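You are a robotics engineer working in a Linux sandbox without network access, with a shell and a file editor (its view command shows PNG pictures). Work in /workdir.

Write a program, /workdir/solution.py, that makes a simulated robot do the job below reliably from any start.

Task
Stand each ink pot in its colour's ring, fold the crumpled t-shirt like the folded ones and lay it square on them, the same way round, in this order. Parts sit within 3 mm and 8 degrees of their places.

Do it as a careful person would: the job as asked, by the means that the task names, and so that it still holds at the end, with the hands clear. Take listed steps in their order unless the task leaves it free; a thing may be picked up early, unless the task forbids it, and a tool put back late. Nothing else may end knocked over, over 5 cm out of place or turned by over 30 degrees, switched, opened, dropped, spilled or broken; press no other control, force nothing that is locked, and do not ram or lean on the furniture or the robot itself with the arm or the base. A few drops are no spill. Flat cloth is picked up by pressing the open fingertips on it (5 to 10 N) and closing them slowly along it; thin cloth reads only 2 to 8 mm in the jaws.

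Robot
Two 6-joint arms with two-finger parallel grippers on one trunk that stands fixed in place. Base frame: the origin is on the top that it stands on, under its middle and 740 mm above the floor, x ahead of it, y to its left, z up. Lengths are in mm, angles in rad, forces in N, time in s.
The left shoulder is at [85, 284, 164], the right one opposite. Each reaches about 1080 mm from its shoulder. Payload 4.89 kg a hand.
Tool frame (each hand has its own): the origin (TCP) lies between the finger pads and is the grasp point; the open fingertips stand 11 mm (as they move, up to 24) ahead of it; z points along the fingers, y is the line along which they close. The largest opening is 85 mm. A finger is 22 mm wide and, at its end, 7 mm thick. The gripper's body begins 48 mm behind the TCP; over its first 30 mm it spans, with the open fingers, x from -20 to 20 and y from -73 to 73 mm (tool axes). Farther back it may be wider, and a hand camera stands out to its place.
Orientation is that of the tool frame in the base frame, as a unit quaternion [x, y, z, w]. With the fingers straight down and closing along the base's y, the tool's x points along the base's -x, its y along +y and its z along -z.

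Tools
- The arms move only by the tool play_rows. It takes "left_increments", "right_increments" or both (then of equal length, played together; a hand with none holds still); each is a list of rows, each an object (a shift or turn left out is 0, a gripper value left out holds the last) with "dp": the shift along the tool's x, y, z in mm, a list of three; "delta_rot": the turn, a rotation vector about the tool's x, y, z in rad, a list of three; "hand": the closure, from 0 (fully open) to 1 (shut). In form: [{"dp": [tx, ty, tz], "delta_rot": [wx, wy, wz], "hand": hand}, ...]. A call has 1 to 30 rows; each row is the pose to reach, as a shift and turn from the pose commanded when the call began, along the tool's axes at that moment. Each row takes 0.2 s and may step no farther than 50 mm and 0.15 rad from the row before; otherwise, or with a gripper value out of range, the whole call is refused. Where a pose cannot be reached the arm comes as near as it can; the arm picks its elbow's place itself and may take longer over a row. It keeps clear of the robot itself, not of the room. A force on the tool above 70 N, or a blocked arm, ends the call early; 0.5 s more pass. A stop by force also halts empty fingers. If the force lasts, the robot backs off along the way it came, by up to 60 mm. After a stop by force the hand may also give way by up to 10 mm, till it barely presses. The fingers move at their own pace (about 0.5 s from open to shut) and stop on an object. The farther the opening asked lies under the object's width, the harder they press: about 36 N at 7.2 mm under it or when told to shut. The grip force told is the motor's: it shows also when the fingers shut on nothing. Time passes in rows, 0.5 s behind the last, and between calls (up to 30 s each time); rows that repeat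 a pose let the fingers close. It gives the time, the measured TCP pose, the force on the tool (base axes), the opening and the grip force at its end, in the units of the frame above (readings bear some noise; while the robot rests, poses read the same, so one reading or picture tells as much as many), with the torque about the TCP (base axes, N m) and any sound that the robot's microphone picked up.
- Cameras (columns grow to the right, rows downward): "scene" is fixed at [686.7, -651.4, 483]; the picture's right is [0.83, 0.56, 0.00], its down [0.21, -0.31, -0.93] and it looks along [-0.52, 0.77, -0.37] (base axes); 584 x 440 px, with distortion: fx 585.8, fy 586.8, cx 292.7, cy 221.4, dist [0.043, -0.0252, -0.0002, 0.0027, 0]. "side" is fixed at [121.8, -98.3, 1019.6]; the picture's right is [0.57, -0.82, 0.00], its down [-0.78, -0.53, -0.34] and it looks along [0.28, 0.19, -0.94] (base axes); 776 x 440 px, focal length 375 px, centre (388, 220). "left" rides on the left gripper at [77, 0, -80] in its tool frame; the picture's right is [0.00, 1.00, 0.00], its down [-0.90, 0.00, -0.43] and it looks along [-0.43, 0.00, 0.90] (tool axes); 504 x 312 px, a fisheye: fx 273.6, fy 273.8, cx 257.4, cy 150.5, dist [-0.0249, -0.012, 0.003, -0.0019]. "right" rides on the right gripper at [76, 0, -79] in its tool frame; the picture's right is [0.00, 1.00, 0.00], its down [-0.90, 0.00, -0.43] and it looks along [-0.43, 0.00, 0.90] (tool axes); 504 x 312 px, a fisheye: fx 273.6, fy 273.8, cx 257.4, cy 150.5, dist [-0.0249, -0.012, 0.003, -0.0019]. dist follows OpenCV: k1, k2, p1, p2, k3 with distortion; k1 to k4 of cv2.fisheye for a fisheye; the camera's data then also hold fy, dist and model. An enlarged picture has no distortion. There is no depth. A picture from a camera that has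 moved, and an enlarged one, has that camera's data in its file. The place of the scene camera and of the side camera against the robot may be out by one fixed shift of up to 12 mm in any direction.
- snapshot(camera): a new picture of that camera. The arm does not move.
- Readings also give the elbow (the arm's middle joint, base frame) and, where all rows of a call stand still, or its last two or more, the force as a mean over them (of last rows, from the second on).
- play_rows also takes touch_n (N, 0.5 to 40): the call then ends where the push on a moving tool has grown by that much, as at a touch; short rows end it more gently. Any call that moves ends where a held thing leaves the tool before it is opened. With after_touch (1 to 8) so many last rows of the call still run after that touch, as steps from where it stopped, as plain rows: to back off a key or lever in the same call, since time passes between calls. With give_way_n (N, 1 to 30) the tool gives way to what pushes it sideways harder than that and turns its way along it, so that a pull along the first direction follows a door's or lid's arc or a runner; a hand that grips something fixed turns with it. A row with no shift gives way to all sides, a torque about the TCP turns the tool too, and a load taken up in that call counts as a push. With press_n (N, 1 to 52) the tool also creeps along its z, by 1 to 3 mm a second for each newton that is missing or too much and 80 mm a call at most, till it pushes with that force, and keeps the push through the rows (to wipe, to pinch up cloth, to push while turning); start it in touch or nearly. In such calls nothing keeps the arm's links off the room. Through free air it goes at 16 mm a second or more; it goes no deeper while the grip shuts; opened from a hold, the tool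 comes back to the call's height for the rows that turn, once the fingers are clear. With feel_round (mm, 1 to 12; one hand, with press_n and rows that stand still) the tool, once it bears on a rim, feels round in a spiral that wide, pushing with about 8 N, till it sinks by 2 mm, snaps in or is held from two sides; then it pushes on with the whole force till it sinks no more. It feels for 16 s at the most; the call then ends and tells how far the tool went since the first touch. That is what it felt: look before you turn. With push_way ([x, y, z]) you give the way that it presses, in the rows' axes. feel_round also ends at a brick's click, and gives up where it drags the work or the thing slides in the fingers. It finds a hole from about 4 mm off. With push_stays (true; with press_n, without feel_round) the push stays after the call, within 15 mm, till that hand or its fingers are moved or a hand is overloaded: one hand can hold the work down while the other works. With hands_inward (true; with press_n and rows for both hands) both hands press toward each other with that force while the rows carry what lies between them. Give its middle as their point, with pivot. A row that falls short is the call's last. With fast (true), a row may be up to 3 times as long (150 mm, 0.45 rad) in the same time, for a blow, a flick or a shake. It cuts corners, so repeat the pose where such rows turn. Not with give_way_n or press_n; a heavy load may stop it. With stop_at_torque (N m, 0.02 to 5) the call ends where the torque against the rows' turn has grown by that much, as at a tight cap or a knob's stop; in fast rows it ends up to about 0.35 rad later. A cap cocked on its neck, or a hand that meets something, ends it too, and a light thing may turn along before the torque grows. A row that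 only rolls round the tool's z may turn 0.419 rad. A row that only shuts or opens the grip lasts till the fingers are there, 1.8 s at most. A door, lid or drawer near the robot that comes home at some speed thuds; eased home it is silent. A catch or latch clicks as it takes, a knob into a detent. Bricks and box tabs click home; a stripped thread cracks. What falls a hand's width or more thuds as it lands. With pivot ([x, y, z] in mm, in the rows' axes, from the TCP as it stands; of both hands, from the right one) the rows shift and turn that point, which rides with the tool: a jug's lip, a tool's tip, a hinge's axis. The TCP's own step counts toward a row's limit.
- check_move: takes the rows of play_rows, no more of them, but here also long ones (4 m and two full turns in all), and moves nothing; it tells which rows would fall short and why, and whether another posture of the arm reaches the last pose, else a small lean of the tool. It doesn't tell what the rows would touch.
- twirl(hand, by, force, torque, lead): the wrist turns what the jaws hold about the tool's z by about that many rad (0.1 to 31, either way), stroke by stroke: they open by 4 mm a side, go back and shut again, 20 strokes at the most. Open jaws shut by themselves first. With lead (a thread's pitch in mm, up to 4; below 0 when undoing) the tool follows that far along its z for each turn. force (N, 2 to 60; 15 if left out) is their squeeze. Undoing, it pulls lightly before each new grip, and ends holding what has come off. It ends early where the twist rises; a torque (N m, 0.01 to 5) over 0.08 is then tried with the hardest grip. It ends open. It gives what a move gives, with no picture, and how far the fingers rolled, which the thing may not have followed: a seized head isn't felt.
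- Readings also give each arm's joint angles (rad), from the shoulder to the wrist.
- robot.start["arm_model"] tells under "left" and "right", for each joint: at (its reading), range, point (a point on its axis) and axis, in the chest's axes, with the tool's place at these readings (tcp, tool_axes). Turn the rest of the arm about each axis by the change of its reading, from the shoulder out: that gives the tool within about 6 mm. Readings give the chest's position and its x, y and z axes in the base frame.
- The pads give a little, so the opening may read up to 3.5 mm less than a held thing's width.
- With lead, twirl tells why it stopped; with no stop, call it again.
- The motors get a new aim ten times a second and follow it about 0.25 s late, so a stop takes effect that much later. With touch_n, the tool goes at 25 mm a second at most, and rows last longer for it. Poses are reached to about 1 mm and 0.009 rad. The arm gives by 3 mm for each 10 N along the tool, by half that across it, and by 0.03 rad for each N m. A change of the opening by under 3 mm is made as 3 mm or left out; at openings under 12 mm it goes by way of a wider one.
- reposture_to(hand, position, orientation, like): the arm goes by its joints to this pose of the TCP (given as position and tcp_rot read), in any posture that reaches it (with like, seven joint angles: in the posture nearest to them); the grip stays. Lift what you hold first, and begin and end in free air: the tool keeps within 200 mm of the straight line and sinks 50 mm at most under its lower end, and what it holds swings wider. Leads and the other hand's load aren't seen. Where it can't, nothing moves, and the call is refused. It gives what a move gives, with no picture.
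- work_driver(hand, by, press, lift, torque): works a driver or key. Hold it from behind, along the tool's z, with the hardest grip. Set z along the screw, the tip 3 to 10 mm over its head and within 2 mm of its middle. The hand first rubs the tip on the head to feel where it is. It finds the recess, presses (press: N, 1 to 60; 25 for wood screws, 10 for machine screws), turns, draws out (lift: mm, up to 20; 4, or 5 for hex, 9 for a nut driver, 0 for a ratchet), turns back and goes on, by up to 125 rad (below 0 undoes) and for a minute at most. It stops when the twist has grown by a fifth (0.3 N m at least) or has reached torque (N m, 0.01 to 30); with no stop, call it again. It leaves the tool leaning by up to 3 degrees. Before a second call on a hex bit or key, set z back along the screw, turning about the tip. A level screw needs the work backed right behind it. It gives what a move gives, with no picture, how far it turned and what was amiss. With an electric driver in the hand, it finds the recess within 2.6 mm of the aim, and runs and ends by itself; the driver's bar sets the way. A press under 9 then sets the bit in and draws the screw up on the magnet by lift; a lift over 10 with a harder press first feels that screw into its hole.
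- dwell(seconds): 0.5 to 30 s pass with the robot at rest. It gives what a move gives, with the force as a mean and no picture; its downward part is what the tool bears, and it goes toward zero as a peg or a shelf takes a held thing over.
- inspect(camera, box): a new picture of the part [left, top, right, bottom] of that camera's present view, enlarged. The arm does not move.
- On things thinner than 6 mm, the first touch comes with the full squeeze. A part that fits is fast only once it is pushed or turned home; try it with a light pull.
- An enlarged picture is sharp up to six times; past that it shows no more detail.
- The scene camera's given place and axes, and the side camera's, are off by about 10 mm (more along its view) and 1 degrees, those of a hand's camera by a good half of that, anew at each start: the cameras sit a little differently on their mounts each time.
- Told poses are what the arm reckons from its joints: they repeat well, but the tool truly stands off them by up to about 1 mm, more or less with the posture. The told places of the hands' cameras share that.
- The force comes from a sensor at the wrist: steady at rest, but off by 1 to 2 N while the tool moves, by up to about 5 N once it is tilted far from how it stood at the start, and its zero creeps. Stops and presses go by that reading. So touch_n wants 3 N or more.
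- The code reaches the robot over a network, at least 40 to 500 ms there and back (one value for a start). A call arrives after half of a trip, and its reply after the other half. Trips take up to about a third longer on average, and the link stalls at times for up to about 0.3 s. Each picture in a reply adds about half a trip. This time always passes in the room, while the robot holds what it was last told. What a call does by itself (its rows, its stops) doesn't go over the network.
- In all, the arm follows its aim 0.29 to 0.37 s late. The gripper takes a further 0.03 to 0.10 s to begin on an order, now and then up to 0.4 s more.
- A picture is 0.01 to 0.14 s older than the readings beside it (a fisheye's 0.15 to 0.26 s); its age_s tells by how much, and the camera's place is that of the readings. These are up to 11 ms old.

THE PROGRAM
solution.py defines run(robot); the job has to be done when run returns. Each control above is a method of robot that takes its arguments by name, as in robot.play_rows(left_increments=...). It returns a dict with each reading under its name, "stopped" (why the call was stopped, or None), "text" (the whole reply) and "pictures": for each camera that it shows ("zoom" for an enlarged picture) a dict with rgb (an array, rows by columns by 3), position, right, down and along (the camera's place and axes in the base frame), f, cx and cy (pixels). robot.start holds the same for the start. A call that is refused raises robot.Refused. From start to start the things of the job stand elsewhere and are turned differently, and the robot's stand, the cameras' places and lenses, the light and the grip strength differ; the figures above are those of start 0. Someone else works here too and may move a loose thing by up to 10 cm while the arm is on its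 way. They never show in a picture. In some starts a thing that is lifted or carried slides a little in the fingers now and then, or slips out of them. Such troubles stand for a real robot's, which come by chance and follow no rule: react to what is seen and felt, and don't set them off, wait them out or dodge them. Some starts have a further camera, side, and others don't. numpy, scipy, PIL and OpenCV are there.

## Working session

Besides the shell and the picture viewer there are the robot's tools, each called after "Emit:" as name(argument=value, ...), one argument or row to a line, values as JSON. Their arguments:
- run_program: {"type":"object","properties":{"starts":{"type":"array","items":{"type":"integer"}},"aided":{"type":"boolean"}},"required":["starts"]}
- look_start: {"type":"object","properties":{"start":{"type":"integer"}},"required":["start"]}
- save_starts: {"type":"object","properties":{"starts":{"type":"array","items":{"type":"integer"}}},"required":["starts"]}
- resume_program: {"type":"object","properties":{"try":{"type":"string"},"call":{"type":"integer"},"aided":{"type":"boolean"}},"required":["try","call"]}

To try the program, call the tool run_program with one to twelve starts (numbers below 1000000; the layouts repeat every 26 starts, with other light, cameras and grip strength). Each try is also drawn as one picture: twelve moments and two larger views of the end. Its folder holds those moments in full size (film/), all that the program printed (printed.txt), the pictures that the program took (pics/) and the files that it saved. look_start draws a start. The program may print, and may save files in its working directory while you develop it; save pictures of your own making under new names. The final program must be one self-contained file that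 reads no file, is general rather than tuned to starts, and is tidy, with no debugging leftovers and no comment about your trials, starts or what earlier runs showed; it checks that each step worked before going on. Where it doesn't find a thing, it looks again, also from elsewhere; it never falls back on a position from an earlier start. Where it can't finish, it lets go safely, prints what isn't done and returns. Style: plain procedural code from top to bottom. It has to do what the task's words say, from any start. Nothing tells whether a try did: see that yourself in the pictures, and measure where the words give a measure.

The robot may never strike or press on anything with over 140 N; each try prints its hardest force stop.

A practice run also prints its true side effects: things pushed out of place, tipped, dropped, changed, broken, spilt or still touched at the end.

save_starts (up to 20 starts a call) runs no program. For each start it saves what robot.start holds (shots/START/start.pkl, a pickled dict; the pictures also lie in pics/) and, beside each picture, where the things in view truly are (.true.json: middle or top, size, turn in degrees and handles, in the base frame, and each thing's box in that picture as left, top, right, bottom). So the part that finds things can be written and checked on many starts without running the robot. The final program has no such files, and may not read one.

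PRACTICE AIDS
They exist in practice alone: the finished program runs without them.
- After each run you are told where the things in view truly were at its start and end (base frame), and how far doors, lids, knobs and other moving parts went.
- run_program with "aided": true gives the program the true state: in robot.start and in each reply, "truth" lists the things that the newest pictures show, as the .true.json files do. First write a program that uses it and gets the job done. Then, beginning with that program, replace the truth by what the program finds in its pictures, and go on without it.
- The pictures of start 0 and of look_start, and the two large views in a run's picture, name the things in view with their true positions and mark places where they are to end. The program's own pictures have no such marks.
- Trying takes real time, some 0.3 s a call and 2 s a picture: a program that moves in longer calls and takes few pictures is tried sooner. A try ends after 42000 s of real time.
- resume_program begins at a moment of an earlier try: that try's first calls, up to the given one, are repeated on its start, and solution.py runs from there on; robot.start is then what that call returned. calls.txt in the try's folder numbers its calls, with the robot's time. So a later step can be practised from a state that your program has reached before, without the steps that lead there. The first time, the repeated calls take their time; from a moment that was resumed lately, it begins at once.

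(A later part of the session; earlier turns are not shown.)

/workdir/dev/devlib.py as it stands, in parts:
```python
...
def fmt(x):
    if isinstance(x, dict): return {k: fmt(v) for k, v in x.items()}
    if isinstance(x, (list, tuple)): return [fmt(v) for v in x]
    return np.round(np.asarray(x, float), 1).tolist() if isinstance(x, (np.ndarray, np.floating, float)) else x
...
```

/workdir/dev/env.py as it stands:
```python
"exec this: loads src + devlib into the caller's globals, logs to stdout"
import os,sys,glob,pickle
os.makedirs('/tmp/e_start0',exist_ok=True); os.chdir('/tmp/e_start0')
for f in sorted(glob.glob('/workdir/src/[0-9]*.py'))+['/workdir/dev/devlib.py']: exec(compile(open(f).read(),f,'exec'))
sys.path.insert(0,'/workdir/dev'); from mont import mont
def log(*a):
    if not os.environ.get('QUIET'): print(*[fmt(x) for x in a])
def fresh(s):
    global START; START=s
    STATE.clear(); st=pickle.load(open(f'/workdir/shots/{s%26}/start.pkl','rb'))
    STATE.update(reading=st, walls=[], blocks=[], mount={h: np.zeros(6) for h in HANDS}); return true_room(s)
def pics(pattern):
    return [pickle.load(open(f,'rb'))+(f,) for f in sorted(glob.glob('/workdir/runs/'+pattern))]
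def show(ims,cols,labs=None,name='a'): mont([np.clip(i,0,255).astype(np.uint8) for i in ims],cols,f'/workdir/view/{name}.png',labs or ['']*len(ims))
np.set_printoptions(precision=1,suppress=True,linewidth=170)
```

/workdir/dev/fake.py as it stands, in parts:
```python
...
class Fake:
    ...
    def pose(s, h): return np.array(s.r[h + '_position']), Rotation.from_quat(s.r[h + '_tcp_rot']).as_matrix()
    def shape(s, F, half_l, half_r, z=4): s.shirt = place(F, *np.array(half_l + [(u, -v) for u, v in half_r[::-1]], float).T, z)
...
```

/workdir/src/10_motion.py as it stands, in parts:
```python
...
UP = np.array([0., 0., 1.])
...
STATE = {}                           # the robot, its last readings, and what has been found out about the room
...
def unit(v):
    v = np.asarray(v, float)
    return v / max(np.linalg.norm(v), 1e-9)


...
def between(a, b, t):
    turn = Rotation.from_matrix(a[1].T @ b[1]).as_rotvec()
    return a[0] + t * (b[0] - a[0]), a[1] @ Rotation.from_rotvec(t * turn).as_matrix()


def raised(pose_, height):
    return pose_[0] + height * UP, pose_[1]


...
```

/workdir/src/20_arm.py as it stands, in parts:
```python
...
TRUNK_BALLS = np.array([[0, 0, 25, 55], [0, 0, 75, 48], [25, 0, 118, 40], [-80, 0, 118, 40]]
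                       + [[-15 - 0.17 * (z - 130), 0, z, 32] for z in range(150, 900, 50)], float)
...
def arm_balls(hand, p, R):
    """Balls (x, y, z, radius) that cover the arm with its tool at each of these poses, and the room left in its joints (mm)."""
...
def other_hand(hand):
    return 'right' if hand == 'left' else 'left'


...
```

Emit:
run_program(
  starts=[0,26,52],
  aided=true,
)

```text
start 0: the program ran to its end; ended at 97 s after 390 calls; force stops 0; side effects: none; picture: runs/031_start0/film.png
truly, at the start (base frame, mm): red ink pot middle [502.0, -12.0, 25.0], turned -88.0 degrees; orange ink pot middle [257.0, -74.0, 25.0], turned 173.0 degrees; green ink pot middle [318.0, -2.0, 25.0], turned 147.0 degrees; teal ink pot middle [393.0, 12.0, 25.0], turned -10.0 degrees; black ink pot middle [357.0, -82.0, 25.0], turned 174.0 degrees; crumpled cream t-shirt middle [307.0, 216.0, 21.0], its own corners (two of the hem, then the upper outer ends) [[347.0, 204.0, 2.0], [361.0, 223.0, 2.0], [309.0, 313.0, 1.0], [400.0, 116.0, 2.0]], the middle of its top edge [301.0, 168.0, 1.0], 29% lying open; ink pot rack middle [377.0, -175.0, 10.0], turned 90.0 degrees
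truly, at the end (base frame, mm): red ink pot middle [502.0, -12.0, 25.0], turned -88.0 degrees; orange ink pot middle [257.0, -74.0, 25.0], turned 173.0 degrees; green ink pot middle [318.0, -2.0, 25.0], turned 147.0 degrees; teal ink pot middle [393.0, 12.0, 25.0], turned -10.0 degrees; black ink pot middle [357.0, -82.0, 25.0], turned 174.0 degrees; crumpled cream t-shirt middle [307.0, 216.0, 21.0], its own corners (two of the hem, then the upper outer ends) [[347.0, 204.0, 2.0], [361.0, 223.0, 2.0], [309.0, 313.0, 1.0], [400.0, 116.0, 2.0]], the middle of its top edge [301.0, 168.0, 1.0], 29% lying open; folded cream t-shirt middle [362.0, 615.0, 31.0], turned 91.0 degrees; folded cream t-shirt middle [352.0, 611.0, 10.0], turned 89.0 degrees

start 26: the program ran to its end; ended at 130 s after 390 calls; force stops 0; side effects: none; picture: runs/031_start26/film.png
truly, at the start (base frame, mm): red ink pot middle [502.0, -12.0, 25.0], turned -88.0 degrees; orange ink pot middle [257.0, -74.0, 25.0], turned 173.0 degrees; green ink pot middle [318.0, -2.0, 25.0], turned 147.0 degrees; teal ink pot middle [393.0, 12.0, 25.0], turned -10.0 degrees; black ink pot middle [357.0, -82.0, 25.0], turned 174.0 degrees; crumpled cream t-shirt middle [307.0, 216.0, 21.0], its own corners (two of the hem, then the upper outer ends) [[347.0, 204.0, 2.0], [361.0, 223.0, 2.0], [309.0, 313.0, 1.0], [400.0, 116.0, 2.0]], the middle of its top edge [301.0, 168.0, 1.0], 29% lying open; ink pot rack middle [377.0, -175.0, 10.0], turned 90.0 degrees
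truly, at the end (base frame, mm): red ink pot middle [502.0, -12.0, 25.0], turned -88.0 degrees; orange ink pot middle [257.0, -74.0, 25.0], turned 173.0 degrees; green ink pot middle [318.0, -2.0, 25.0], turned 147.0 degrees; teal ink pot middle [393.0, 12.0, 25.0], turned -10.0 degrees; black ink pot middle [357.0, -82.0, 25.0], turned 174.0 degrees; crumpled cream t-shirt middle [307.0, 216.0, 21.0], its own corners (two of the hem, then the upper outer ends) [[347.0, 204.0, 2.0], [361.0, 223.0, 2.0], [309.0, 313.0, 1.0], [400.0, 116.0, 2.0]], the middle of its top edge [301.0, 168.0, 1.0], 29% lying open; ink pot rack middle [377.0, -175.0, 10.0], turned 90.0 degrees

start 52: the program ran to its end; ended at 60 s after 390 calls; force stops 0; side effects: none; picture: runs/031_start52/film.png
truly, at the start (base frame, mm): red ink pot middle [502.0, -12.0, 25.0], turned -88.0 degrees; orange ink pot middle [257.0, -74.0, 25.0], turned 173.0 degrees; green ink pot middle [318.0, -2.0, 25.0], turned 147.0 degrees; teal ink pot middle [393.0, 12.0, 25.0], turned -10.0 degrees; black ink pot middle [357.0, -82.0, 25.0], turned 174.0 degrees; crumpled cream t-shirt middle [307.0, 216.0, 21.0], its own corners (two of the hem, then the upper outer ends) [[347.0, 204.0, 2.0], [361.0, 223.0, 2.0], [309.0, 313.0, 1.0], [400.0, 116.0, 2.0]], the middle of its top edge [301.0, 168.0, 1.0], 29% lying open; ink pot rack middle [377.0, -175.0, 10.0], turned 90.0 degrees
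truly, at the end (base frame, mm): red ink pot middle [502.0, -12.0, 25.0], turned -88.0 degrees; orange ink pot middle [257.0, -74.0, 25.0], turned 173.0 degrees; green ink pot middle [318.0, -2.0, 25.0], turned 147.0 degrees; teal ink pot middle [393.0, 12.0, 25.0], turned -10.0 degrees; black ink pot middle [357.0, -82.0, 25.0], turned 174.0 degrees; crumpled cream t-shirt middle [307.0, 216.0, 21.0], its own corners (two of the hem, then the upper outer ends) [[347.0, 204.0, 2.0], [361.0, 223.0, 2.0], [309.0, 313.0, 1.0], [400.0, 116.0, 2.0]], the middle of its top edge [301.0, 168.0, 1.0], 29% lying open; folded cream t-shirt middle [362.0, 615.0, 31.0], turned 91.0 degrees; folded cream t-shirt middle [352.0, 611.0, 10.0], turned 89.0 degrees; ink pot rack middle [377.0, -175.0, 10.0], turned 90.0 degrees
```

```bash
cd /workdir; cat runs/031_*/log.txt | grep -v "^  " | sed 's/[0-9.]\+/N/g' | sort | uniq -c | sort -rn | head -20; sed -n 3,12p runs/031_start0/log.txt
```

```text
    138 free every row is in reach
     66 self every row is in reach
     34 arm left hand would fall short: row N, N, N, N, N, N, N, N, N, N, N, N, N, N, N, N, N, N, N, N, N, N, N, N, N, N, N, N (row N: the arm would meet the other arm; short by N mm and N
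     31 self right hand would fall short: row N, N, N, N, N, N, N, N, N, N, N, N, N, N, N, N, N, N, N, N, N, N, N, N, N, N, N, N (row N: the arm would meet the other arm; short by N mm and
     31 self left hand would fall short: row N, N, N, N, N, N, N, N, N, N, N, N, N, N, N, N, N, N, N, N, N, N, N, N, N, N, N, N (row N: the arm would meet the other arm; short by N mm and 
     31 arm right hand would fall short: row N, N, N, N, N, N, N, N, N, N, N, N, N, N, N, N, N, N, N, N, N, N, N, N, N, N, N, N (row N: the arm would meet the other arm; short by N mm and
     29 arm right hand would fall short: row N, N, N, N, N, N, N, N, N, N, N, N, N, N, N, N, N, N, N, N, N, N, N, N, N, N, N (row N: joint N at its end (N is at the shoulder); short by N m
     28 arm left hand would fall short: row N, N, N, N, N, N, N, N, N, N, N, N, N, N, N, N, N, N, N, N, N, N, N, N, N, N, N (row N: joint N at its end (N is at the shoulder); short by N mm
     28 arm every row is in reach
     23 arm left hand would fall short: row N, N, N, N, N, N, N, N, N, N, N, N, N, N, N, N, N, N, N, N, N, N, N, N, N, N, N (row N: the arm would meet the other arm; short by N mm and N
     20 self right hand would fall short: row N, N, N, N, N, N, N, N, N, N, N, N, N, N, N, N, N, N, N, N, N, N, N, N, N, N, N, N (row N: the arm would meet the other arm; short by N mm and 
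     17 self right hand would fall short: row N, N, N, N, N, N, N, N, N, N, N, N, N, N, N, N, N, N, N, N, N, N, N, N, N, N, N (row N: joint N at its end (N is at the shoulder); short by N m
     17 self left hand would fall short: row N, N, N, N, N, N, N, N, N, N, N, N, N, N, N, N, N, N, N, N, N, N, N, N, N, N, N (row N: joint N at its end (N is at the shoulder); short by N mm
     17 arm right hand would fall short: row N, N, N, N, N, N, N, N, N, N, N, N, N, N, N, N, N, N, N, N, N, N, N, N, N, N, N, N (row N: the arm would meet the other arm; short by N mm and 
     17 arm left hand would fall short: row N, N, N, N, N, N, N, N, N, N, N, N, N (row N: the arm would meet the other arm; short by N mm and N rad; no clear posture reaches the last pose from h
     16 arm right hand would fall short: row N, N, N, N, N, N (row N: the arm would meet the other arm; short by N mm and N rad; no clear posture reaches the last pose from here; it does with the tool 
     15 arm right hand would fall short: row N, N, N, N, N, N, N, N, N, N, N, N, N (row N: the arm would meet the other arm; short by N mm and N rad; no clear posture reaches the last pose from 
     14 arm right hand would fall short: row N, N, N, N, N, N, N, N, N, N, N, N, N, N, N, N, N, N, N, N, N, N, N, N, N, N, N (row N: the arm would meet the other arm; short by N mm and N
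     14 arm right hand would fall short: row N, N, N, N, N, N, N, N, N, N (row N: the arm would meet the other arm; short by N mm and N rad; no clear posture reaches the last pose from here; it doe
     14 arm right hand would fall short: row N, N, N, N, N, N, N, N (row N: the arm would meet the other arm; short by N mm and N rad; no clear posture reaches the last pose from here; it does with t
arm right hand would fall short: row 25, 26, 27, 28, 29, 30 (row 25: the arm would meet the other arm; short by 6.0 mm and 0.0 rad; no clear posture reaches the last pose from here; it does with the tool 
free right hand would fall short: row 3, 4, 5, 6, 7, 8, 9, 10, 11, 12, 13, 14, 15, 16, 17, 18, 19, 20, 21, 22, 23, 24, 25, 26, 27, 28, 29, 30 (row 3: the arm would meet the other arm; short by 191.0 mm and
free right hand would fall short: row 4, 5, 6, 7, 8, 9, 10, 11, 12, 13, 14, 15, 16, 17, 18, 19, 20, 21, 22, 23, 24, 25, 26, 27, 28, 29, 30 (row 4: joint 6 at its end (1 is at the shoulder); short by 10.0 m
free right hand would fall short: row 3, 4, 5, 6, 7, 8, 9, 10, 11, 12, 13, 14, 15, 16, 17, 18, 19, 20, 21, 22, 23, 24, 25, 26, 27, 28, 29, 30 (row 3: the arm would meet the other arm; short by 8.0 mm and 0
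arm right hand would fall short: row 3, 4, 5, 6, 7, 8, 9, 10, 11, 12, 13, 14, 15, 16, 17, 18, 19, 20, 21, 22, 23, 24, 25, 26, 27, 28, 29, 30 (row 3: the arm would meet the other arm; short by 220.0 mm and
arm right hand would fall short: row 3, 4, 5, 6, 7, 8, 9, 10, 11, 12, 13, 14, 15, 16, 17, 18, 19, 20, 21, 22, 23, 24, 25, 26, 27, 28, 29, 30 (row 3: the arm would meet the other arm; short by 244.0 mm and
free every row is in reach
free right hand would fall short: row 3, 4, 5, 6, 7, 8, 9, 10, 11, 12, 13, 14, 15, 16, 17, 18, 19, 20, 21, 22, 23, 24, 25, 26, 27, 28, 29, 30 (row 3: the arm would meet the other arm; short by 137.0 mm and
free right hand would fall short: row 3, 4, 5, 6, 7, 8, 9, 10, 11, 12, 13, 14, 15, 16, 17, 18, 19, 20, 21, 22, 23, 24, 25, 26, 27, 28, 29, 30 (row 3: the arm would meet the other arm; short by 83.0 mm and 
free every row is in reach
```

```bash
cd /workdir; cat > dev/hits.py <<'E'
exec(open('/workdir/dev/env.py').read())
import re
def load():
    D=[]  # (mover, boundary pose or None, free poses, still pose, width, reason)
    for f in sorted(glob.glob('/workdir/runs/031_*/hits.pkl')):
        for kind,still,S,w,path,nl,text in pickle.load(open(f,'rb')):
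            m=re.search(r'\(row (\d+): ([^;]*); short by ([\d.]+)',text); mover=other_hand(still)
            if not m:
                if 'every row' in text: D.append((mover,None,path[nl:],S,w,'ok'))
                continue
            i=int(m[1])-1
            if i<=nl: continue
            D.append((mover,path[i],path[nl:max(i-1,nl+1)],S,w,m[2]))
    return D
if __name__=='__main__':
    D=load(); import collections; print(collections.Counter(d[5] for d in D))
    res=collections.defaultdict(list)
    for mover,B,free,S,w,why in D:
        if B is None or 'meet' not in why: continue
        a=arm_balls(mover,*B)[0][0]; b=arm_balls(other_hand(mover),*S)[0][0]
        def near(a,b):
            G=np.linalg.norm(a[:,None,:3]-b[None,:,:3],axis=2)-a[:,None,3]-b[None,:,3]; i,j=np.unravel_index(G.argmin(),G.shape); return G.min(),int(i),int(j)
        if 'other' in why: g,i,j=near(a,b); res['arm',min(i,j),max(i,j)].append(int(g))
        else:
            idx=[0,1,2,6,7,8,9]; g,i,j=near(a[15:],a[idx]); t=near(a[2:],TRUNK_BALLS)
            res[('self',idx[j],i+15) if g<t[0] else ('trunk',t[2],t[1]+2)].append(int(min(g,t[0])))
    for k in sorted(res): print(k,sorted(res[k]))
E
python3 dev/hits.py
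```

```text
Counter({'the arm would meet the other arm': 313, 'ok': 232, "the arm would meet the robot's body": 207})
('arm', 2, 23) [-1, 0, 0]
('arm', 3, 17) [-4, -3, -3, -1, 2, 3, 4, 5, 8, 12, 13, 15, 15, 15, 32, 34, 35]
('arm', 3, 18) [0, 24]
('arm', 3, 24) [-3, 14, 33]
('arm', 6, 17) [0]
('arm', 6, 23) [3, 3]
('arm', 6, 24) [7]
('arm', 7, 17) [-8, 2, 7]
('arm', 7, 24) [9]
('arm', 8, 18) [16]
('arm', 8, 23) [-6]
('arm', 9, 17) [22, 39]
('arm', 9, 23) [0, 4]
('arm', 11, 17) [7]
('arm', 11, 21) [-3]
('arm', 11, 22) [8]
('arm', 11, 24) [-16]
('arm', 12, 17) [-8]
('arm', 12, 22) [4]
('arm', 12, 23) [-21]
('arm', 12, 25) [7, 10]
('arm', 13, 23) [7, 10, 17]
('arm', 13, 25) [23, 29]
('arm', 14, 18) [14]
('arm', 14, 25) [30]
('arm', 15, 17) [11]
('arm', 15, 22) [0]
('arm', 15, 25) [5, 6, 12, 12, 14, 14, 33, 35, 39]
('arm', 16, 16) [-4]
('arm', 16, 17) [-24, -23, -23, -23, -23, -22, -21, -18, -17, -15, -14, -10, -3, -3, -2, -1, -1, 0, 0, 3, 11, 15]
('arm', 16, 18) [-20, -13, 2]
('arm', 16, 19) [-6, 4]
('arm', 16, 21) [0, 0, 2, 3]
('arm', 16, 22) [-4, -2, -2, 1, 6, 8, 12]
('arm', 16, 23) [-17, -11, 23]
('arm', 16, 24) [-23, -19, -18, -17, -11, 2, 4]
('arm', 16, 25) [-5, -1, 0, 1, 5, 6, 8, 9, 9, 10, 13, 18, 24, 28]
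('arm', 17, 17) [-26, -25, -24, -23, -23, -22, -22, -21, -15, -15, -13, -13, -13, -8, -7, -6, -5, -3, -1, 0, 4]
('arm', 17, 18) [-23, -21, -20, -18, -17, -17, -16, -14, -12, -8, -8, -7, -7, -6, 0, 0, 2]
('arm', 17, 19) [-13, -10, -2, 7, 12]
('arm', 17, 20) [1]
('arm', 17, 21) [-12, -8, -5, -4, -3, -1, 0, 2, 5, 9, 10, 27]
('arm', 17, 22) [-14, -14, -7, -7, -4, -3, -3, -1, -1, 0, 0, 0, 4, 5, 9, 10, 16]
('arm', 17, 23) [-30, -27, -24, -23, -19, -19, -17, -16, -16, -15, -13, -13, -10, -10, -10, -8, -7, -7, -6, -4, -3, 1, 1, 4]
('arm', 17, 24) [-27, -21, -19, -17, -17, -16, -16, -15, -11, -11, -8, -3, -3, 2, 5]
('arm', 17, 25) [-4, -2, -2, 0, 2, 4, 6, 9, 9, 12, 12, 16, 16, 19, 19, 21, 24, 26, 26, 28, 31, 32, 32, 32]
('arm', 18, 20) [-5]
('arm', 18, 21) [-21, -14, 0, 0, 6]
('arm', 18, 22) [-5, -3, -2, -1, -1, 1, 7]
('arm', 18, 23) [-16, -16, -15, -14, -12, -12, -11, -11, -11, -10, -9]
('arm', 18, 24) [-23, -22, -17, -10]
('arm', 18, 25) [-21, -11, -9, -5]
('arm', 19, 22) [-31, -27]
('arm', 19, 23) [-19]
('arm', 19, 24) [-48, -33]
('arm', 20, 21) [-37]
('arm', 20, 22) [-27]
('arm', 20, 23) [-31]
('arm', 20, 25) [-11, -7]
('arm', 21, 22) [-39]
('arm', 21, 23) [-30]
('arm', 21, 24) [-24]
('arm', 22, 23) [-24]
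('arm', 23, 24) [-17, 5]
('self', 0, 25) [22, 31]
('self', 1, 22) [17]
('self', 1, 25) [18, 35, 46]
('self', 2, 21) [8, 9, 11, 13, 14, 14, 15, 15, 15, 15, 17, 17, 18, 18, 20, 21, 21, 23, 24, 25]
('self', 2, 22) [3, 8, 9, 11, 12, 13, 13, 14, 14, 14, 17, 17, 17, 17, 19, 24, 27]
('self', 2, 23) [-7, -4, -4, -3, -2, -2, -1, -1, 0, 0, 0, 1, 1, 2, 2, 2, 2, 2, 3, 4, 5, 7, 7, 9, 10, 12, 15]
('self', 2, 24) [16]
('self', 2, 25) [10, 13, 13, 16, 18, 19, 22, 22, 23, 24, 25, 26, 28, 31, 31, 32, 32, 36, 41]
('trunk', 0, 25) [12]
('trunk', 2, 17) [-25]
('trunk', 2, 21) [-29, -29, -26, -24, -17, -13, -13, -6]
('trunk', 2, 22) [-39, -29, -28, -28, -25, -21, -14, -7]
('trunk', 2, 23) [-50, -37, -34, -24, -17, -10, -9]
('trunk', 2, 24) [-21, -13]
('trunk', 2, 25) [-39, -36, -26, -24, -19, -18, -8, 3, 4]
('trunk', 4, 22) [-2]
('trunk', 4, 23) [-19, -13, -13, -12]
('trunk', 4, 24) [-22]
('trunk', 5, 16) [-15]
('trunk', 5, 17) [-8]
('trunk', 5, 21) [-8, -1, 0]
('trunk', 5, 22) [-3, -2]
('trunk', 5, 23) [-20, -19, -18, -12, -10]
('trunk', 5, 25) [-1, 3]
('trunk', 6, 16) [-24]
('trunk', 6, 17) [-13]
('trunk', 6, 18) [-23]
('trunk', 6, 19) [-15]
('trunk', 6, 23) [-22, -20]
('trunk', 6, 24) [-26, -21, -9]
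('trunk', 7, 16) [-15]
('trunk', 7, 17) [-22, -20]
('trunk', 7, 21) [-13]
('trunk', 7, 22) [-8]
('trunk', 7, 23) [-22, -21, -16]
('trunk', 7, 25) [6]
('trunk', 8, 17) [-17, -6]
('trunk', 8, 19) [-20]
('trunk', 8, 21) [-28]
('trunk', 8, 23) [-24]
('trunk', 8, 24) [-22]
('trunk', 8, 25) [-12]
('trunk', 9, 3) [-34, -30, -28, -27, -14, -8, -7, -7, -4, -2, -1, 0, 0]
('trunk', 9, 17) [-32, -20]
('trunk', 9, 18) [-27]
('trunk', 9, 23) [-19]
('trunk', 10, 3) [-17, -17, -13, -11, -2]
('trunk', 10, 17) [-26]
('trunk', 10, 21) [-20]
('trunk', 10, 22) [-31]
('trunk', 11, 16) [-37, -11]
('trunk', 11, 17) [-28]
('trunk', 11, 21) [-17]
('trunk', 11, 22) [-23, -23, -18, -16]
('trunk', 12, 16) [-34]
('trunk', 12, 23) [-44]
('trunk', 13, 17) [-33]
```

```bash
cd /workdir; cat > dev/fitballs.py <<'E'
__name__='x'; exec(open('/workdir/dev/hits.py').read())
D=load()
def links(hand,p,R):
    b=arm_balls(hand,p,R)[0][0][:,:3]; base,sh,e,w=b[1],b[2],b[5],b[17]; a=(sh-base)/138; fe=b[14]+10*a
    up,fo,link=unit(e-base),unit(fe-e),unit(w-fe-133.5*a); Z=np.zeros(3)
    return [(base,np.c_[Z,UP,Z]),(base,np.c_[a,up,Z]),(e,np.c_[a,fo,Z]),(w,np.c_[link,R[:,2],Z]),(p,R),(Z,np.eye(3))]
B0=np.array([[0,0,-110,0,76],[0,0,0,0,68],[1,80,0,0,68],[1,155,0,0,80]]+[[1,138,t,0,56] for t in (95,160,225,290,355)]+[[1,155,425,0,76],[1,70,425,0,66]]
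 +[[2,7,0,0,58]]+[[2,7,t,0,46] for t in (75,140,205,270,335)]+[[2,-5,392,0,50],[2,65,392,0,47],[2,133.5,392,0,50]]
 +[[3,-50,0,0,42],[3,0,-5,0,47],[3,0,45,0,42]]
 +[[4,0,0,-150,42],[4,0,0,-105,40],[4,0,33,-60,34],[4,0,-33,-60,34],[4,83,0,-92,22],[4,-55,0,-115,18],[4,0,0,-20,34],[4,0,0,12,24]]
 +[[5,0,0,25,50],[5,0,0,75,40],[5,15,0,118,25],[5,-70,0,118,30]]+[[5,-15-.17*(z-130),0,z,22] for z in range(150,900,50)],float)
L=B0[:,0].astype(int); ARM=np.nonzero(L<5)[0]; TR=np.nonzero(L==5)[0]; HAND=np.nonzero((L==3)|(L==4))[0]; LOW=np.arange(0,9)
def frames(hand,P): F=links(hand,*P); return np.array([F[l][0] for l in L]),np.array([F[l][1] for l in L])
S=[]
for mover,Bd,free,St,w,why in D:
    fs=frames(other_hand(mover),St)
    if Bd is not None: S.append((frames(mover,between(free[-1],Bd,.75)),fs,'arm' if 'other' in why else 'body',w))
    for P in ([] if Bd is not None and len(free)<3 else free[::-1][1 if Bd is not None else 0::4]): S.append((frames(mover,P),fs,'free',w))
print(len(S))
def gap(B,s,kind):
    (o,A),(o2,A2)=s[:2]; c=o+np.einsum('nij,nj->ni',A,B[:,1:4]); c2=o2+np.einsum('nij,nj->ni',A2,B[:,1:4]); best=(1e9,)
    for k,I,J,cc,AA in (('arm',ARM,ARM,c2,A2),('body',HAND,LOW,c,A),('body',ARM[3:],TR,c,A)):
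        if kind!='free' and k!=kind: continue
        d=c[I][:,None]-cc[J][None]; n=np.linalg.norm(d,axis=2); G=n-B[I,4][:,None]-B[J,4][None]; i,j=np.unravel_index(G.argmin(),G.shape)
        if G[i,j]<best[0]: u=d[i,j]/n[i,j]; best=G[i,j],I[i],J[j],u@A[I[i]],-u@AA[J[j]]
    return best
# ties: parameter map
N=len(B0); M=[]
def col(*e):
    v=np.zeros((N,4))
    for i,k,s in e: v[i,k]=s
    M.append(v.ravel())
for i in (0,1,2,3,9,10,11,17,18,19,20,21,22): 
    col((i,3,1)); col((i,0,1)) if L[i] and i!=22 else None; col((i,1,1)) if i in (0,1,21,22) else None
for g in (range(4,9),range(12,17)): col(*[(i,3,1) for i in g])
for i in (23,24,27,28,29,30): col((i,3,1)); col((i,2,1)); col((i,0,1)) if i in (27,28) else None
col((25,3,1),(26,3,1)); col((25,1,1),(26,1,-1)); col((25,2,1),(26,2,1))
for i in range(31,35): col((i,3,1)); col((i,0,1))
col(*[(i,3,1) for i in range(35,N)]); col(*[(i,0,1) for i in range(35,N)]); col(*[(i,0,(B0[i,3]-400)/300) for i in range(35,N)])
M=np.array(M).T; x=np.zeros(M.shape[1])
for it in range(25):
    B=B0.copy(); B[:,1:]+=(M@x).reshape(N,4); J=[];r=[];res={'arm':[],'body':[],'free':[]}
    for s in S:
        g,i,j,a,b=gap(B,s,s[2]); res[s[2]].append((g,i,j))
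        if s[2]=='free' and g>0: continue
        v=np.zeros((N,4)); v[i,:3]+=a; v[j,:3]+=b; v[i,3]-=1; v[j,3]-=1
        wt=(0.25 if s[2]=='free' else 1.3 if g>0 else .6)/np.sqrt(1+(g/15)**2)**.5
        J.append(wt*v.ravel()@M); r.append(wt*g)
    J=np.vstack([J,.5*np.eye(len(x))]); r=np.r_[r,.5*x]; x-=.6*np.linalg.lstsq(J,r,rcond=None)[0]
    if it in (0,24):
        for k in res: print(it,k,np.percentile([g for g,_,_ in res[k]],[0,1,5,25,50,75,95,99,100]))
print(np.c_[np.arange(N),B.round()].astype(int)[:38].tolist(), B[-1])
for k in ('arm','body'): print(k,[(int(g),int(i),int(j)) for g,i,j in sorted(res[k])[-12:]],[(int(g),int(i),int(j)) for g,i,j in sorted(res[k])[:8]])
for f in sorted(glob.glob('/workdir/runs/030_*/short*.pkl'))[1:]:
    paths,r=pickle.load(open(f,'rb')); STATE['reading']=r
    print(f[-22:],[fmt(v) for v in gap(B,(frames('left',pose('left')),frames('right',pose('right'))),'free')[:3]])
np.save('/workdir/dev/balls.npy',B)
E
time python3 dev/fitballs.py
```

```text
4342
0 arm [-54.  -45.3 -30.  -12.7  -6.9   1.7  14.3  21.8  32.1]
0 body [-33.7 -30.  -23.2 -13.9  -8.8  -1.3   8.5  13.5  19.6]
0 free [-59.9 -37.   -9.7  16.1  38.3  61.6 107.9 139.5 172. ]
24 arm [-37.4 -27.4 -15.8  -7.7  -3.6   0.2   7.1  12.7  17.8]
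24 body [-22.4 -19.8 -14.5  -6.9  -3.1   0.7   5.3   7.5  15.7]
24 free [-38.2 -14.7  -0.3  19.6  41.5  66.  110.  142.  185. ]
[[0, 0, 0, -105, 0, 88], [1, 0, 0, 12, 0, 82], [2, 1, 81, 0, 0, 81], [3, 1, 134, 0, 0, 88], [4, 1, 138, 95, 0, 63], [5, 1, 138, 160, 0, 63], [6, 1, 138, 225, 0, 63], [7, 1, 138, 290, 0, 63], [8, 1, 138, 355, 0, 63], [9, 1, 169, 425, 0, 74], [10, 1, 70, 425, 0, 66], [11, 2, 7, 0, 0, 58], [12, 2, 7, 75, 0, 55], [13, 2, 7, 140, 0, 55], [14, 2, 7, 205, 0, 55], [15, 2, 7, 270, 0, 55], [16, 2, 7, 335, 0, 55], [17, 2, 5, 392, 0, 66], [18, 2, 65, 392, 0, 43], [19, 2, 122, 392, 0, 59], [20, 3, -50, 0, 0, 39], [21, 3, 1, -31, 0, 42], [22, 3, 0, 30, 0, 42], [23, 4, 0, 0, -163, 38], [24, 4, 0, 0, -120, 13], [25, 4, 0, 46, -61, 20], [26, 4, 0, -46, -61, 20], [27, 4, 81, 0, -103, 18], [28, 4, -51, 0, -104, 15], [29, 4, 0, 0, -9, 16], [30, 4, 0, 0, 6, 23], [31, 5, 11, 0, 25, 49], [32, 5, -8, 0, 75, 33], [33, 5, 8, 0, 118, 21], [34, 5, -70, 0, 118, 30], [35, 5, -6, 0, 150, 15], [36, 5, -17, 0, 200, 15], [37, 5, -28, 0, 250, 15]] [   5.  -163.5    0.   850.    15.3]
arm [(7, 21, 25), (8, 19, 26), (8, 22, 19), (8, 21, 30), (10, 21, 9), (10, 22, 7), (11, 21, 9), (12, 28, 9), (12, 21, 9), (14, 19, 14), (15, 27, 16), (17, 21, 9)] [(-37, 23, 26), (-29, 23, 28), (-28, 23, 25), (-27, 23, 30), (-26, 23, 28), (-24, 27, 30), (-23, 25, 30), (-20, 19, 30)]
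body [(5, 30, 3), (5, 23, 37), (5, 27, 36), (6, 27, 36), (6, 26, 3), (6, 30, 3), (6, 25, 36), (6, 30, 3), (7, 27, 37), (7, 26, 3), (8, 30, 31), (15, 30, 38)] [(-22, 9, 40), (-21, 9, 40), (-19, 9, 40), (-19, 9, 40), (-18, 9, 41), (-17, 9, 41), (-16, 9, 40), (-16, 9, 40)]
30_start17/short88.pkl [-2.5, np.int64(30), np.int64(3)]
30_start17/short93.pkl [-1.8, np.int64(30), np.int64(3)]
30_start23/short18.pkl [15.3, np.int64(28), np.int64(3)]
30_start23/short19.pkl [15.2, np.int64(28), np.int64(3)]
30_start23/short67.pkl [-2.1, np.int64(25), np.int64(3)]
30_start6/short126.pkl [21.1, np.int64(3), np.int64(28)]
30_start6/short130.pkl [23.2, np.int64(6), np.int64(21)]
real	0m13.453s
user	0m15.918s
sys	0m0.099s
```

```bash
cd /workdir; python3 - <<'E'
s=open('dev/fitballs.py').read()
s=s.replace("print(len(S))","""for f in sorted(glob.glob('/workdir/runs/030_*/short*.pkl'))[1:]:
    paths,r=pickle.load(open(f,'rb')); STATE['reading']=r
    S+=[(frames('left',raised(pose('left'),4)),frames('right',raised(pose('right'),4)),'body' if 'start17' in f else 'arm',40)]*2
""")
s=s.replace("[4,-55,0,-115,18],","[4,-55,0,-115,24],")
s=s.replace("G=n-B[I,4][:,None]-B[J,4][None];","G=n-B[I,4][:,None]-B[J,4][None]+HH*((L[I][:,None]>=3)&(L[J][None]>=3)&(L[J][None]<5));")
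s=s.replace("B0=np.array","HH=float(sys.argv[1]); B0=np.array")
s=s.replace(".5*np.eye(len(x))",".7*np.eye(len(x))").replace("r=np.r_[r,.5*x]","r=np.r_[r,.7*x]")
open('dev/fitballs.py','w').write(s)
E
for h in 12 22; do python3 dev/fitballs.py $h | tail -13; done
```

```text
24 arm [-36.4 -26.5 -16.4  -8.   -4.    0.6   7.8  12.3  16.2]
24 body [-16.7 -16.1 -13.   -7.6  -3.7   0.3   4.1   9.   14.2]
24 free [-37.1 -13.5  -0.5  19.7  41.6  66.3 110.9 142.9 180.3]
[[0, 0, 0, -108, 0, 83], [1, 0, 0, 8, 0, 77], [2, 1, 80, 0, 0, 75], [3, 1, 143, 0, 0, 82], [4, 1, 138, 95, 0, 56], [5, 1, 138, 160, 0, 56], [6, 1, 138, 225, 0, 56], [7, 1, 138, 290, 0, 56], [8, 1, 138, 355, 0, 56], [9, 1, 164, 425, 0, 73], [10, 1, 70, 425, 0, 66], [11, 2, 7, 0, 0, 58], [12, 2, 7, 75, 0, 50], [13, 2, 7, 140, 0, 50], [14, 2, 7, 205, 0, 50], [15, 2, 7, 270, 0, 50], [16, 2, 7, 335, 0, 50], [17, 2, 2, 392, 0, 60], [18, 2, 64, 392, 0, 38], [19, 2, 126, 392, 0, 51], [20, 3, -48, 0, 0, 44], [21, 3, 1, -28, 0, 49], [22, 3, 0, 34, 0, 48], [23, 4, 0, 0, -163, 44], [24, 4, 0, 0, -114, 21], [25, 4, 0, 48, -59, 23], [26, 4, 0, -48, -59, 23], [27, 4, 83, 0, -102, 22], [28, 4, -49, 0, -94, 25], [29, 4, 0, 0, -8, 30], [30, 4, 0, 0, 11, 25], [31, 5, 6, 0, 25, 49], [32, 5, -5, 0, 75, 34], [33, 5, 10, 0, 118, 12], [34, 5, -70, 0, 118, 30], [35, 5, -8, 0, 150, 12], [36, 5, -19, 0, 200, 12], [37, 5, -30, 0, 250, 12]] [   5.  -161.2    0.   850.    11.7]
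arm [(9, 19, 28), (9, 21, 25), (9, 21, 9), (9, 21, 30), (9, 22, 26), (10, 3, 28), (10, 3, 28), (11, 21, 9), (12, 22, 7), (15, 27, 16), (15, 21, 9), (16, 27, 16)] [(-36, 23, 26), (-28, 23, 25), (-26, 23, 28), (-26, 23, 30), (-26, 23, 28), (-19, 28, 13), (-19, 21, 9), (-19, 21, 14)]
body [(4, 27, 3), (4, 19, 36), (5, 27, 36), (5, 30, 35), (5, 30, 3), (6, 26, 3), (6, 25, 36), (7, 27, 37), (8, 30, 3), (9, 30, 31), (9, 30, 3), (14, 29, 38)] [(-16, 9, 40), (-16, 26, 3), (-16, 9, 40), (-15, 26, 3), (-15, 30, 32), (-15, 28, 37), (-14, 25, 3), (-13, 28, 36)]
30_start17/short88.pkl [-1.8, np.int64(30), np.int64(3)]
30_start17/short93.pkl [-1.1, np.int64(30), np.int64(3)]
30_start23/short18.pkl [-0.6, np.int64(28), np.int64(3)]
30_start23/short19.pkl [-0.6, np.int64(28), np.int64(3)]
30_start23/short67.pkl [-8.5, np.int64(25), np.int64(3)]
30_start6/short126.pkl [5.0, np.int64(3), np.int64(28)]
30_start6/short130.pkl [8.6, np.int64(3), np.int64(28)]
24 arm [-35.  -23.2 -16.6  -8.8  -3.8   0.8   8.   12.5  15.7]
24 body [-17.4 -16.5 -12.6  -7.6  -3.6  -0.    4.3   9.3  12.8]
24 free [-33.8 -13.2  -0.3  19.9  42.1  66.6 111.  143.  187.8]
[[0, 0, 0, -108, 0, 80], [1, 0, 0, 7, 0, 75], [2, 1, 83, 0, 0, 73], [3, 1, 144, 0, 0, 77], [4, 1, 138, 95, 0, 51], [5, 1, 138, 160, 0, 51], [6, 1, 138, 225, 0, 51], [7, 1, 138, 290, 0, 51], [8, 1, 138, 355, 0, 51], [9, 1, 161, 425, 0, 73], [10, 1, 70, 425, 0, 66], [11, 2, 7, 0, 0, 58], [12, 2, 7, 75, 0, 46], [13, 2, 7, 140, 0, 46], [14, 2, 7, 205, 0, 46], [15, 2, 7, 270, 0, 46], [16, 2, 7, 335, 0, 46], [17, 2, 2, 392, 0, 57], [18, 2, 63, 392, 0, 35], [19, 2, 126, 392, 0, 47], [20, 3, -49, 0, 0, 50], [21, 3, 0, -26, 0, 55], [22, 3, 0, 41, 0, 53], [23, 4, 0, 0, -148, 44], [24, 4, 0, 0, -114, 25], [25, 4, 0, 47, -60, 28], [26, 4, 0, -47, -60, 28], [27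, 4, 83, 0, -100, 26], [28, 4, -48, 0, -95, 30], [29, 4, 0, 0, -8, 35], [30, 4, 0, 0, 8, 31], [31, 5, 4, 0, 25, 46], [32, 5, -6, 0, 75, 31], [33, 5, 7, 0, 118, 10], [34, 5, -70, 0, 118, 30], [35, 5, -10, 0, 150, 10], [36, 5, -21, 0, 200, 10], [37, 5, -32, 0, 250, 10]] [   5.  -166.5    0.   850.     9.8]
arm [(9, 21, 26), (9, 21, 9), (9, 22, 26), (10, 3, 28), (10, 3, 28), (10, 21, 30), (11, 21, 25), (12, 22, 26), (12, 21, 9), (12, 22, 7), (14, 27, 16), (15, 27, 16)] [(-35, 23, 28), (-32, 23, 26), (-26, 23, 28), (-23, 21, 9), (-20, 21, 14), (-20, 28, 13), (-19, 28, 9), (-19, 21, 19)]
body [(4, 25, 33), (4, 25, 3), (4, 27, 36), (6, 26, 3), (6, 9, 40), (6, 30, 3), (7, 27, 36), (8, 30, 31), (9, 30, 3), (9, 30, 3), (12, 19, 36), (12, 29, 38)] [(-17, 30, 32), (-16, 26, 3), (-16, 26, 3), (-15, 28, 37), (-14, 28, 36), (-13, 30, 3), (-13, 25, 3), (-13, 26, 3)]
30_start17/short88.pkl [-1.7, np.int64(30), np.int64(3)]
30_start17/short93.pkl [-1.1, np.int64(30), np.int64(3)]
30_start23/short18.pkl [-0.0, np.int64(28), np.int64(3)]
30_start23/short19.pkl [-0.1, np.int64(28), np.int64(3)]
30_start23/short67.pkl [-9.4, np.int64(25), np.int64(3)]
30_start6/short126.pkl [4.9, np.int64(3), np.int64(28)]
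30_start6/short130.pkl [8.5, np.int64(3), np.int64(28)]
```

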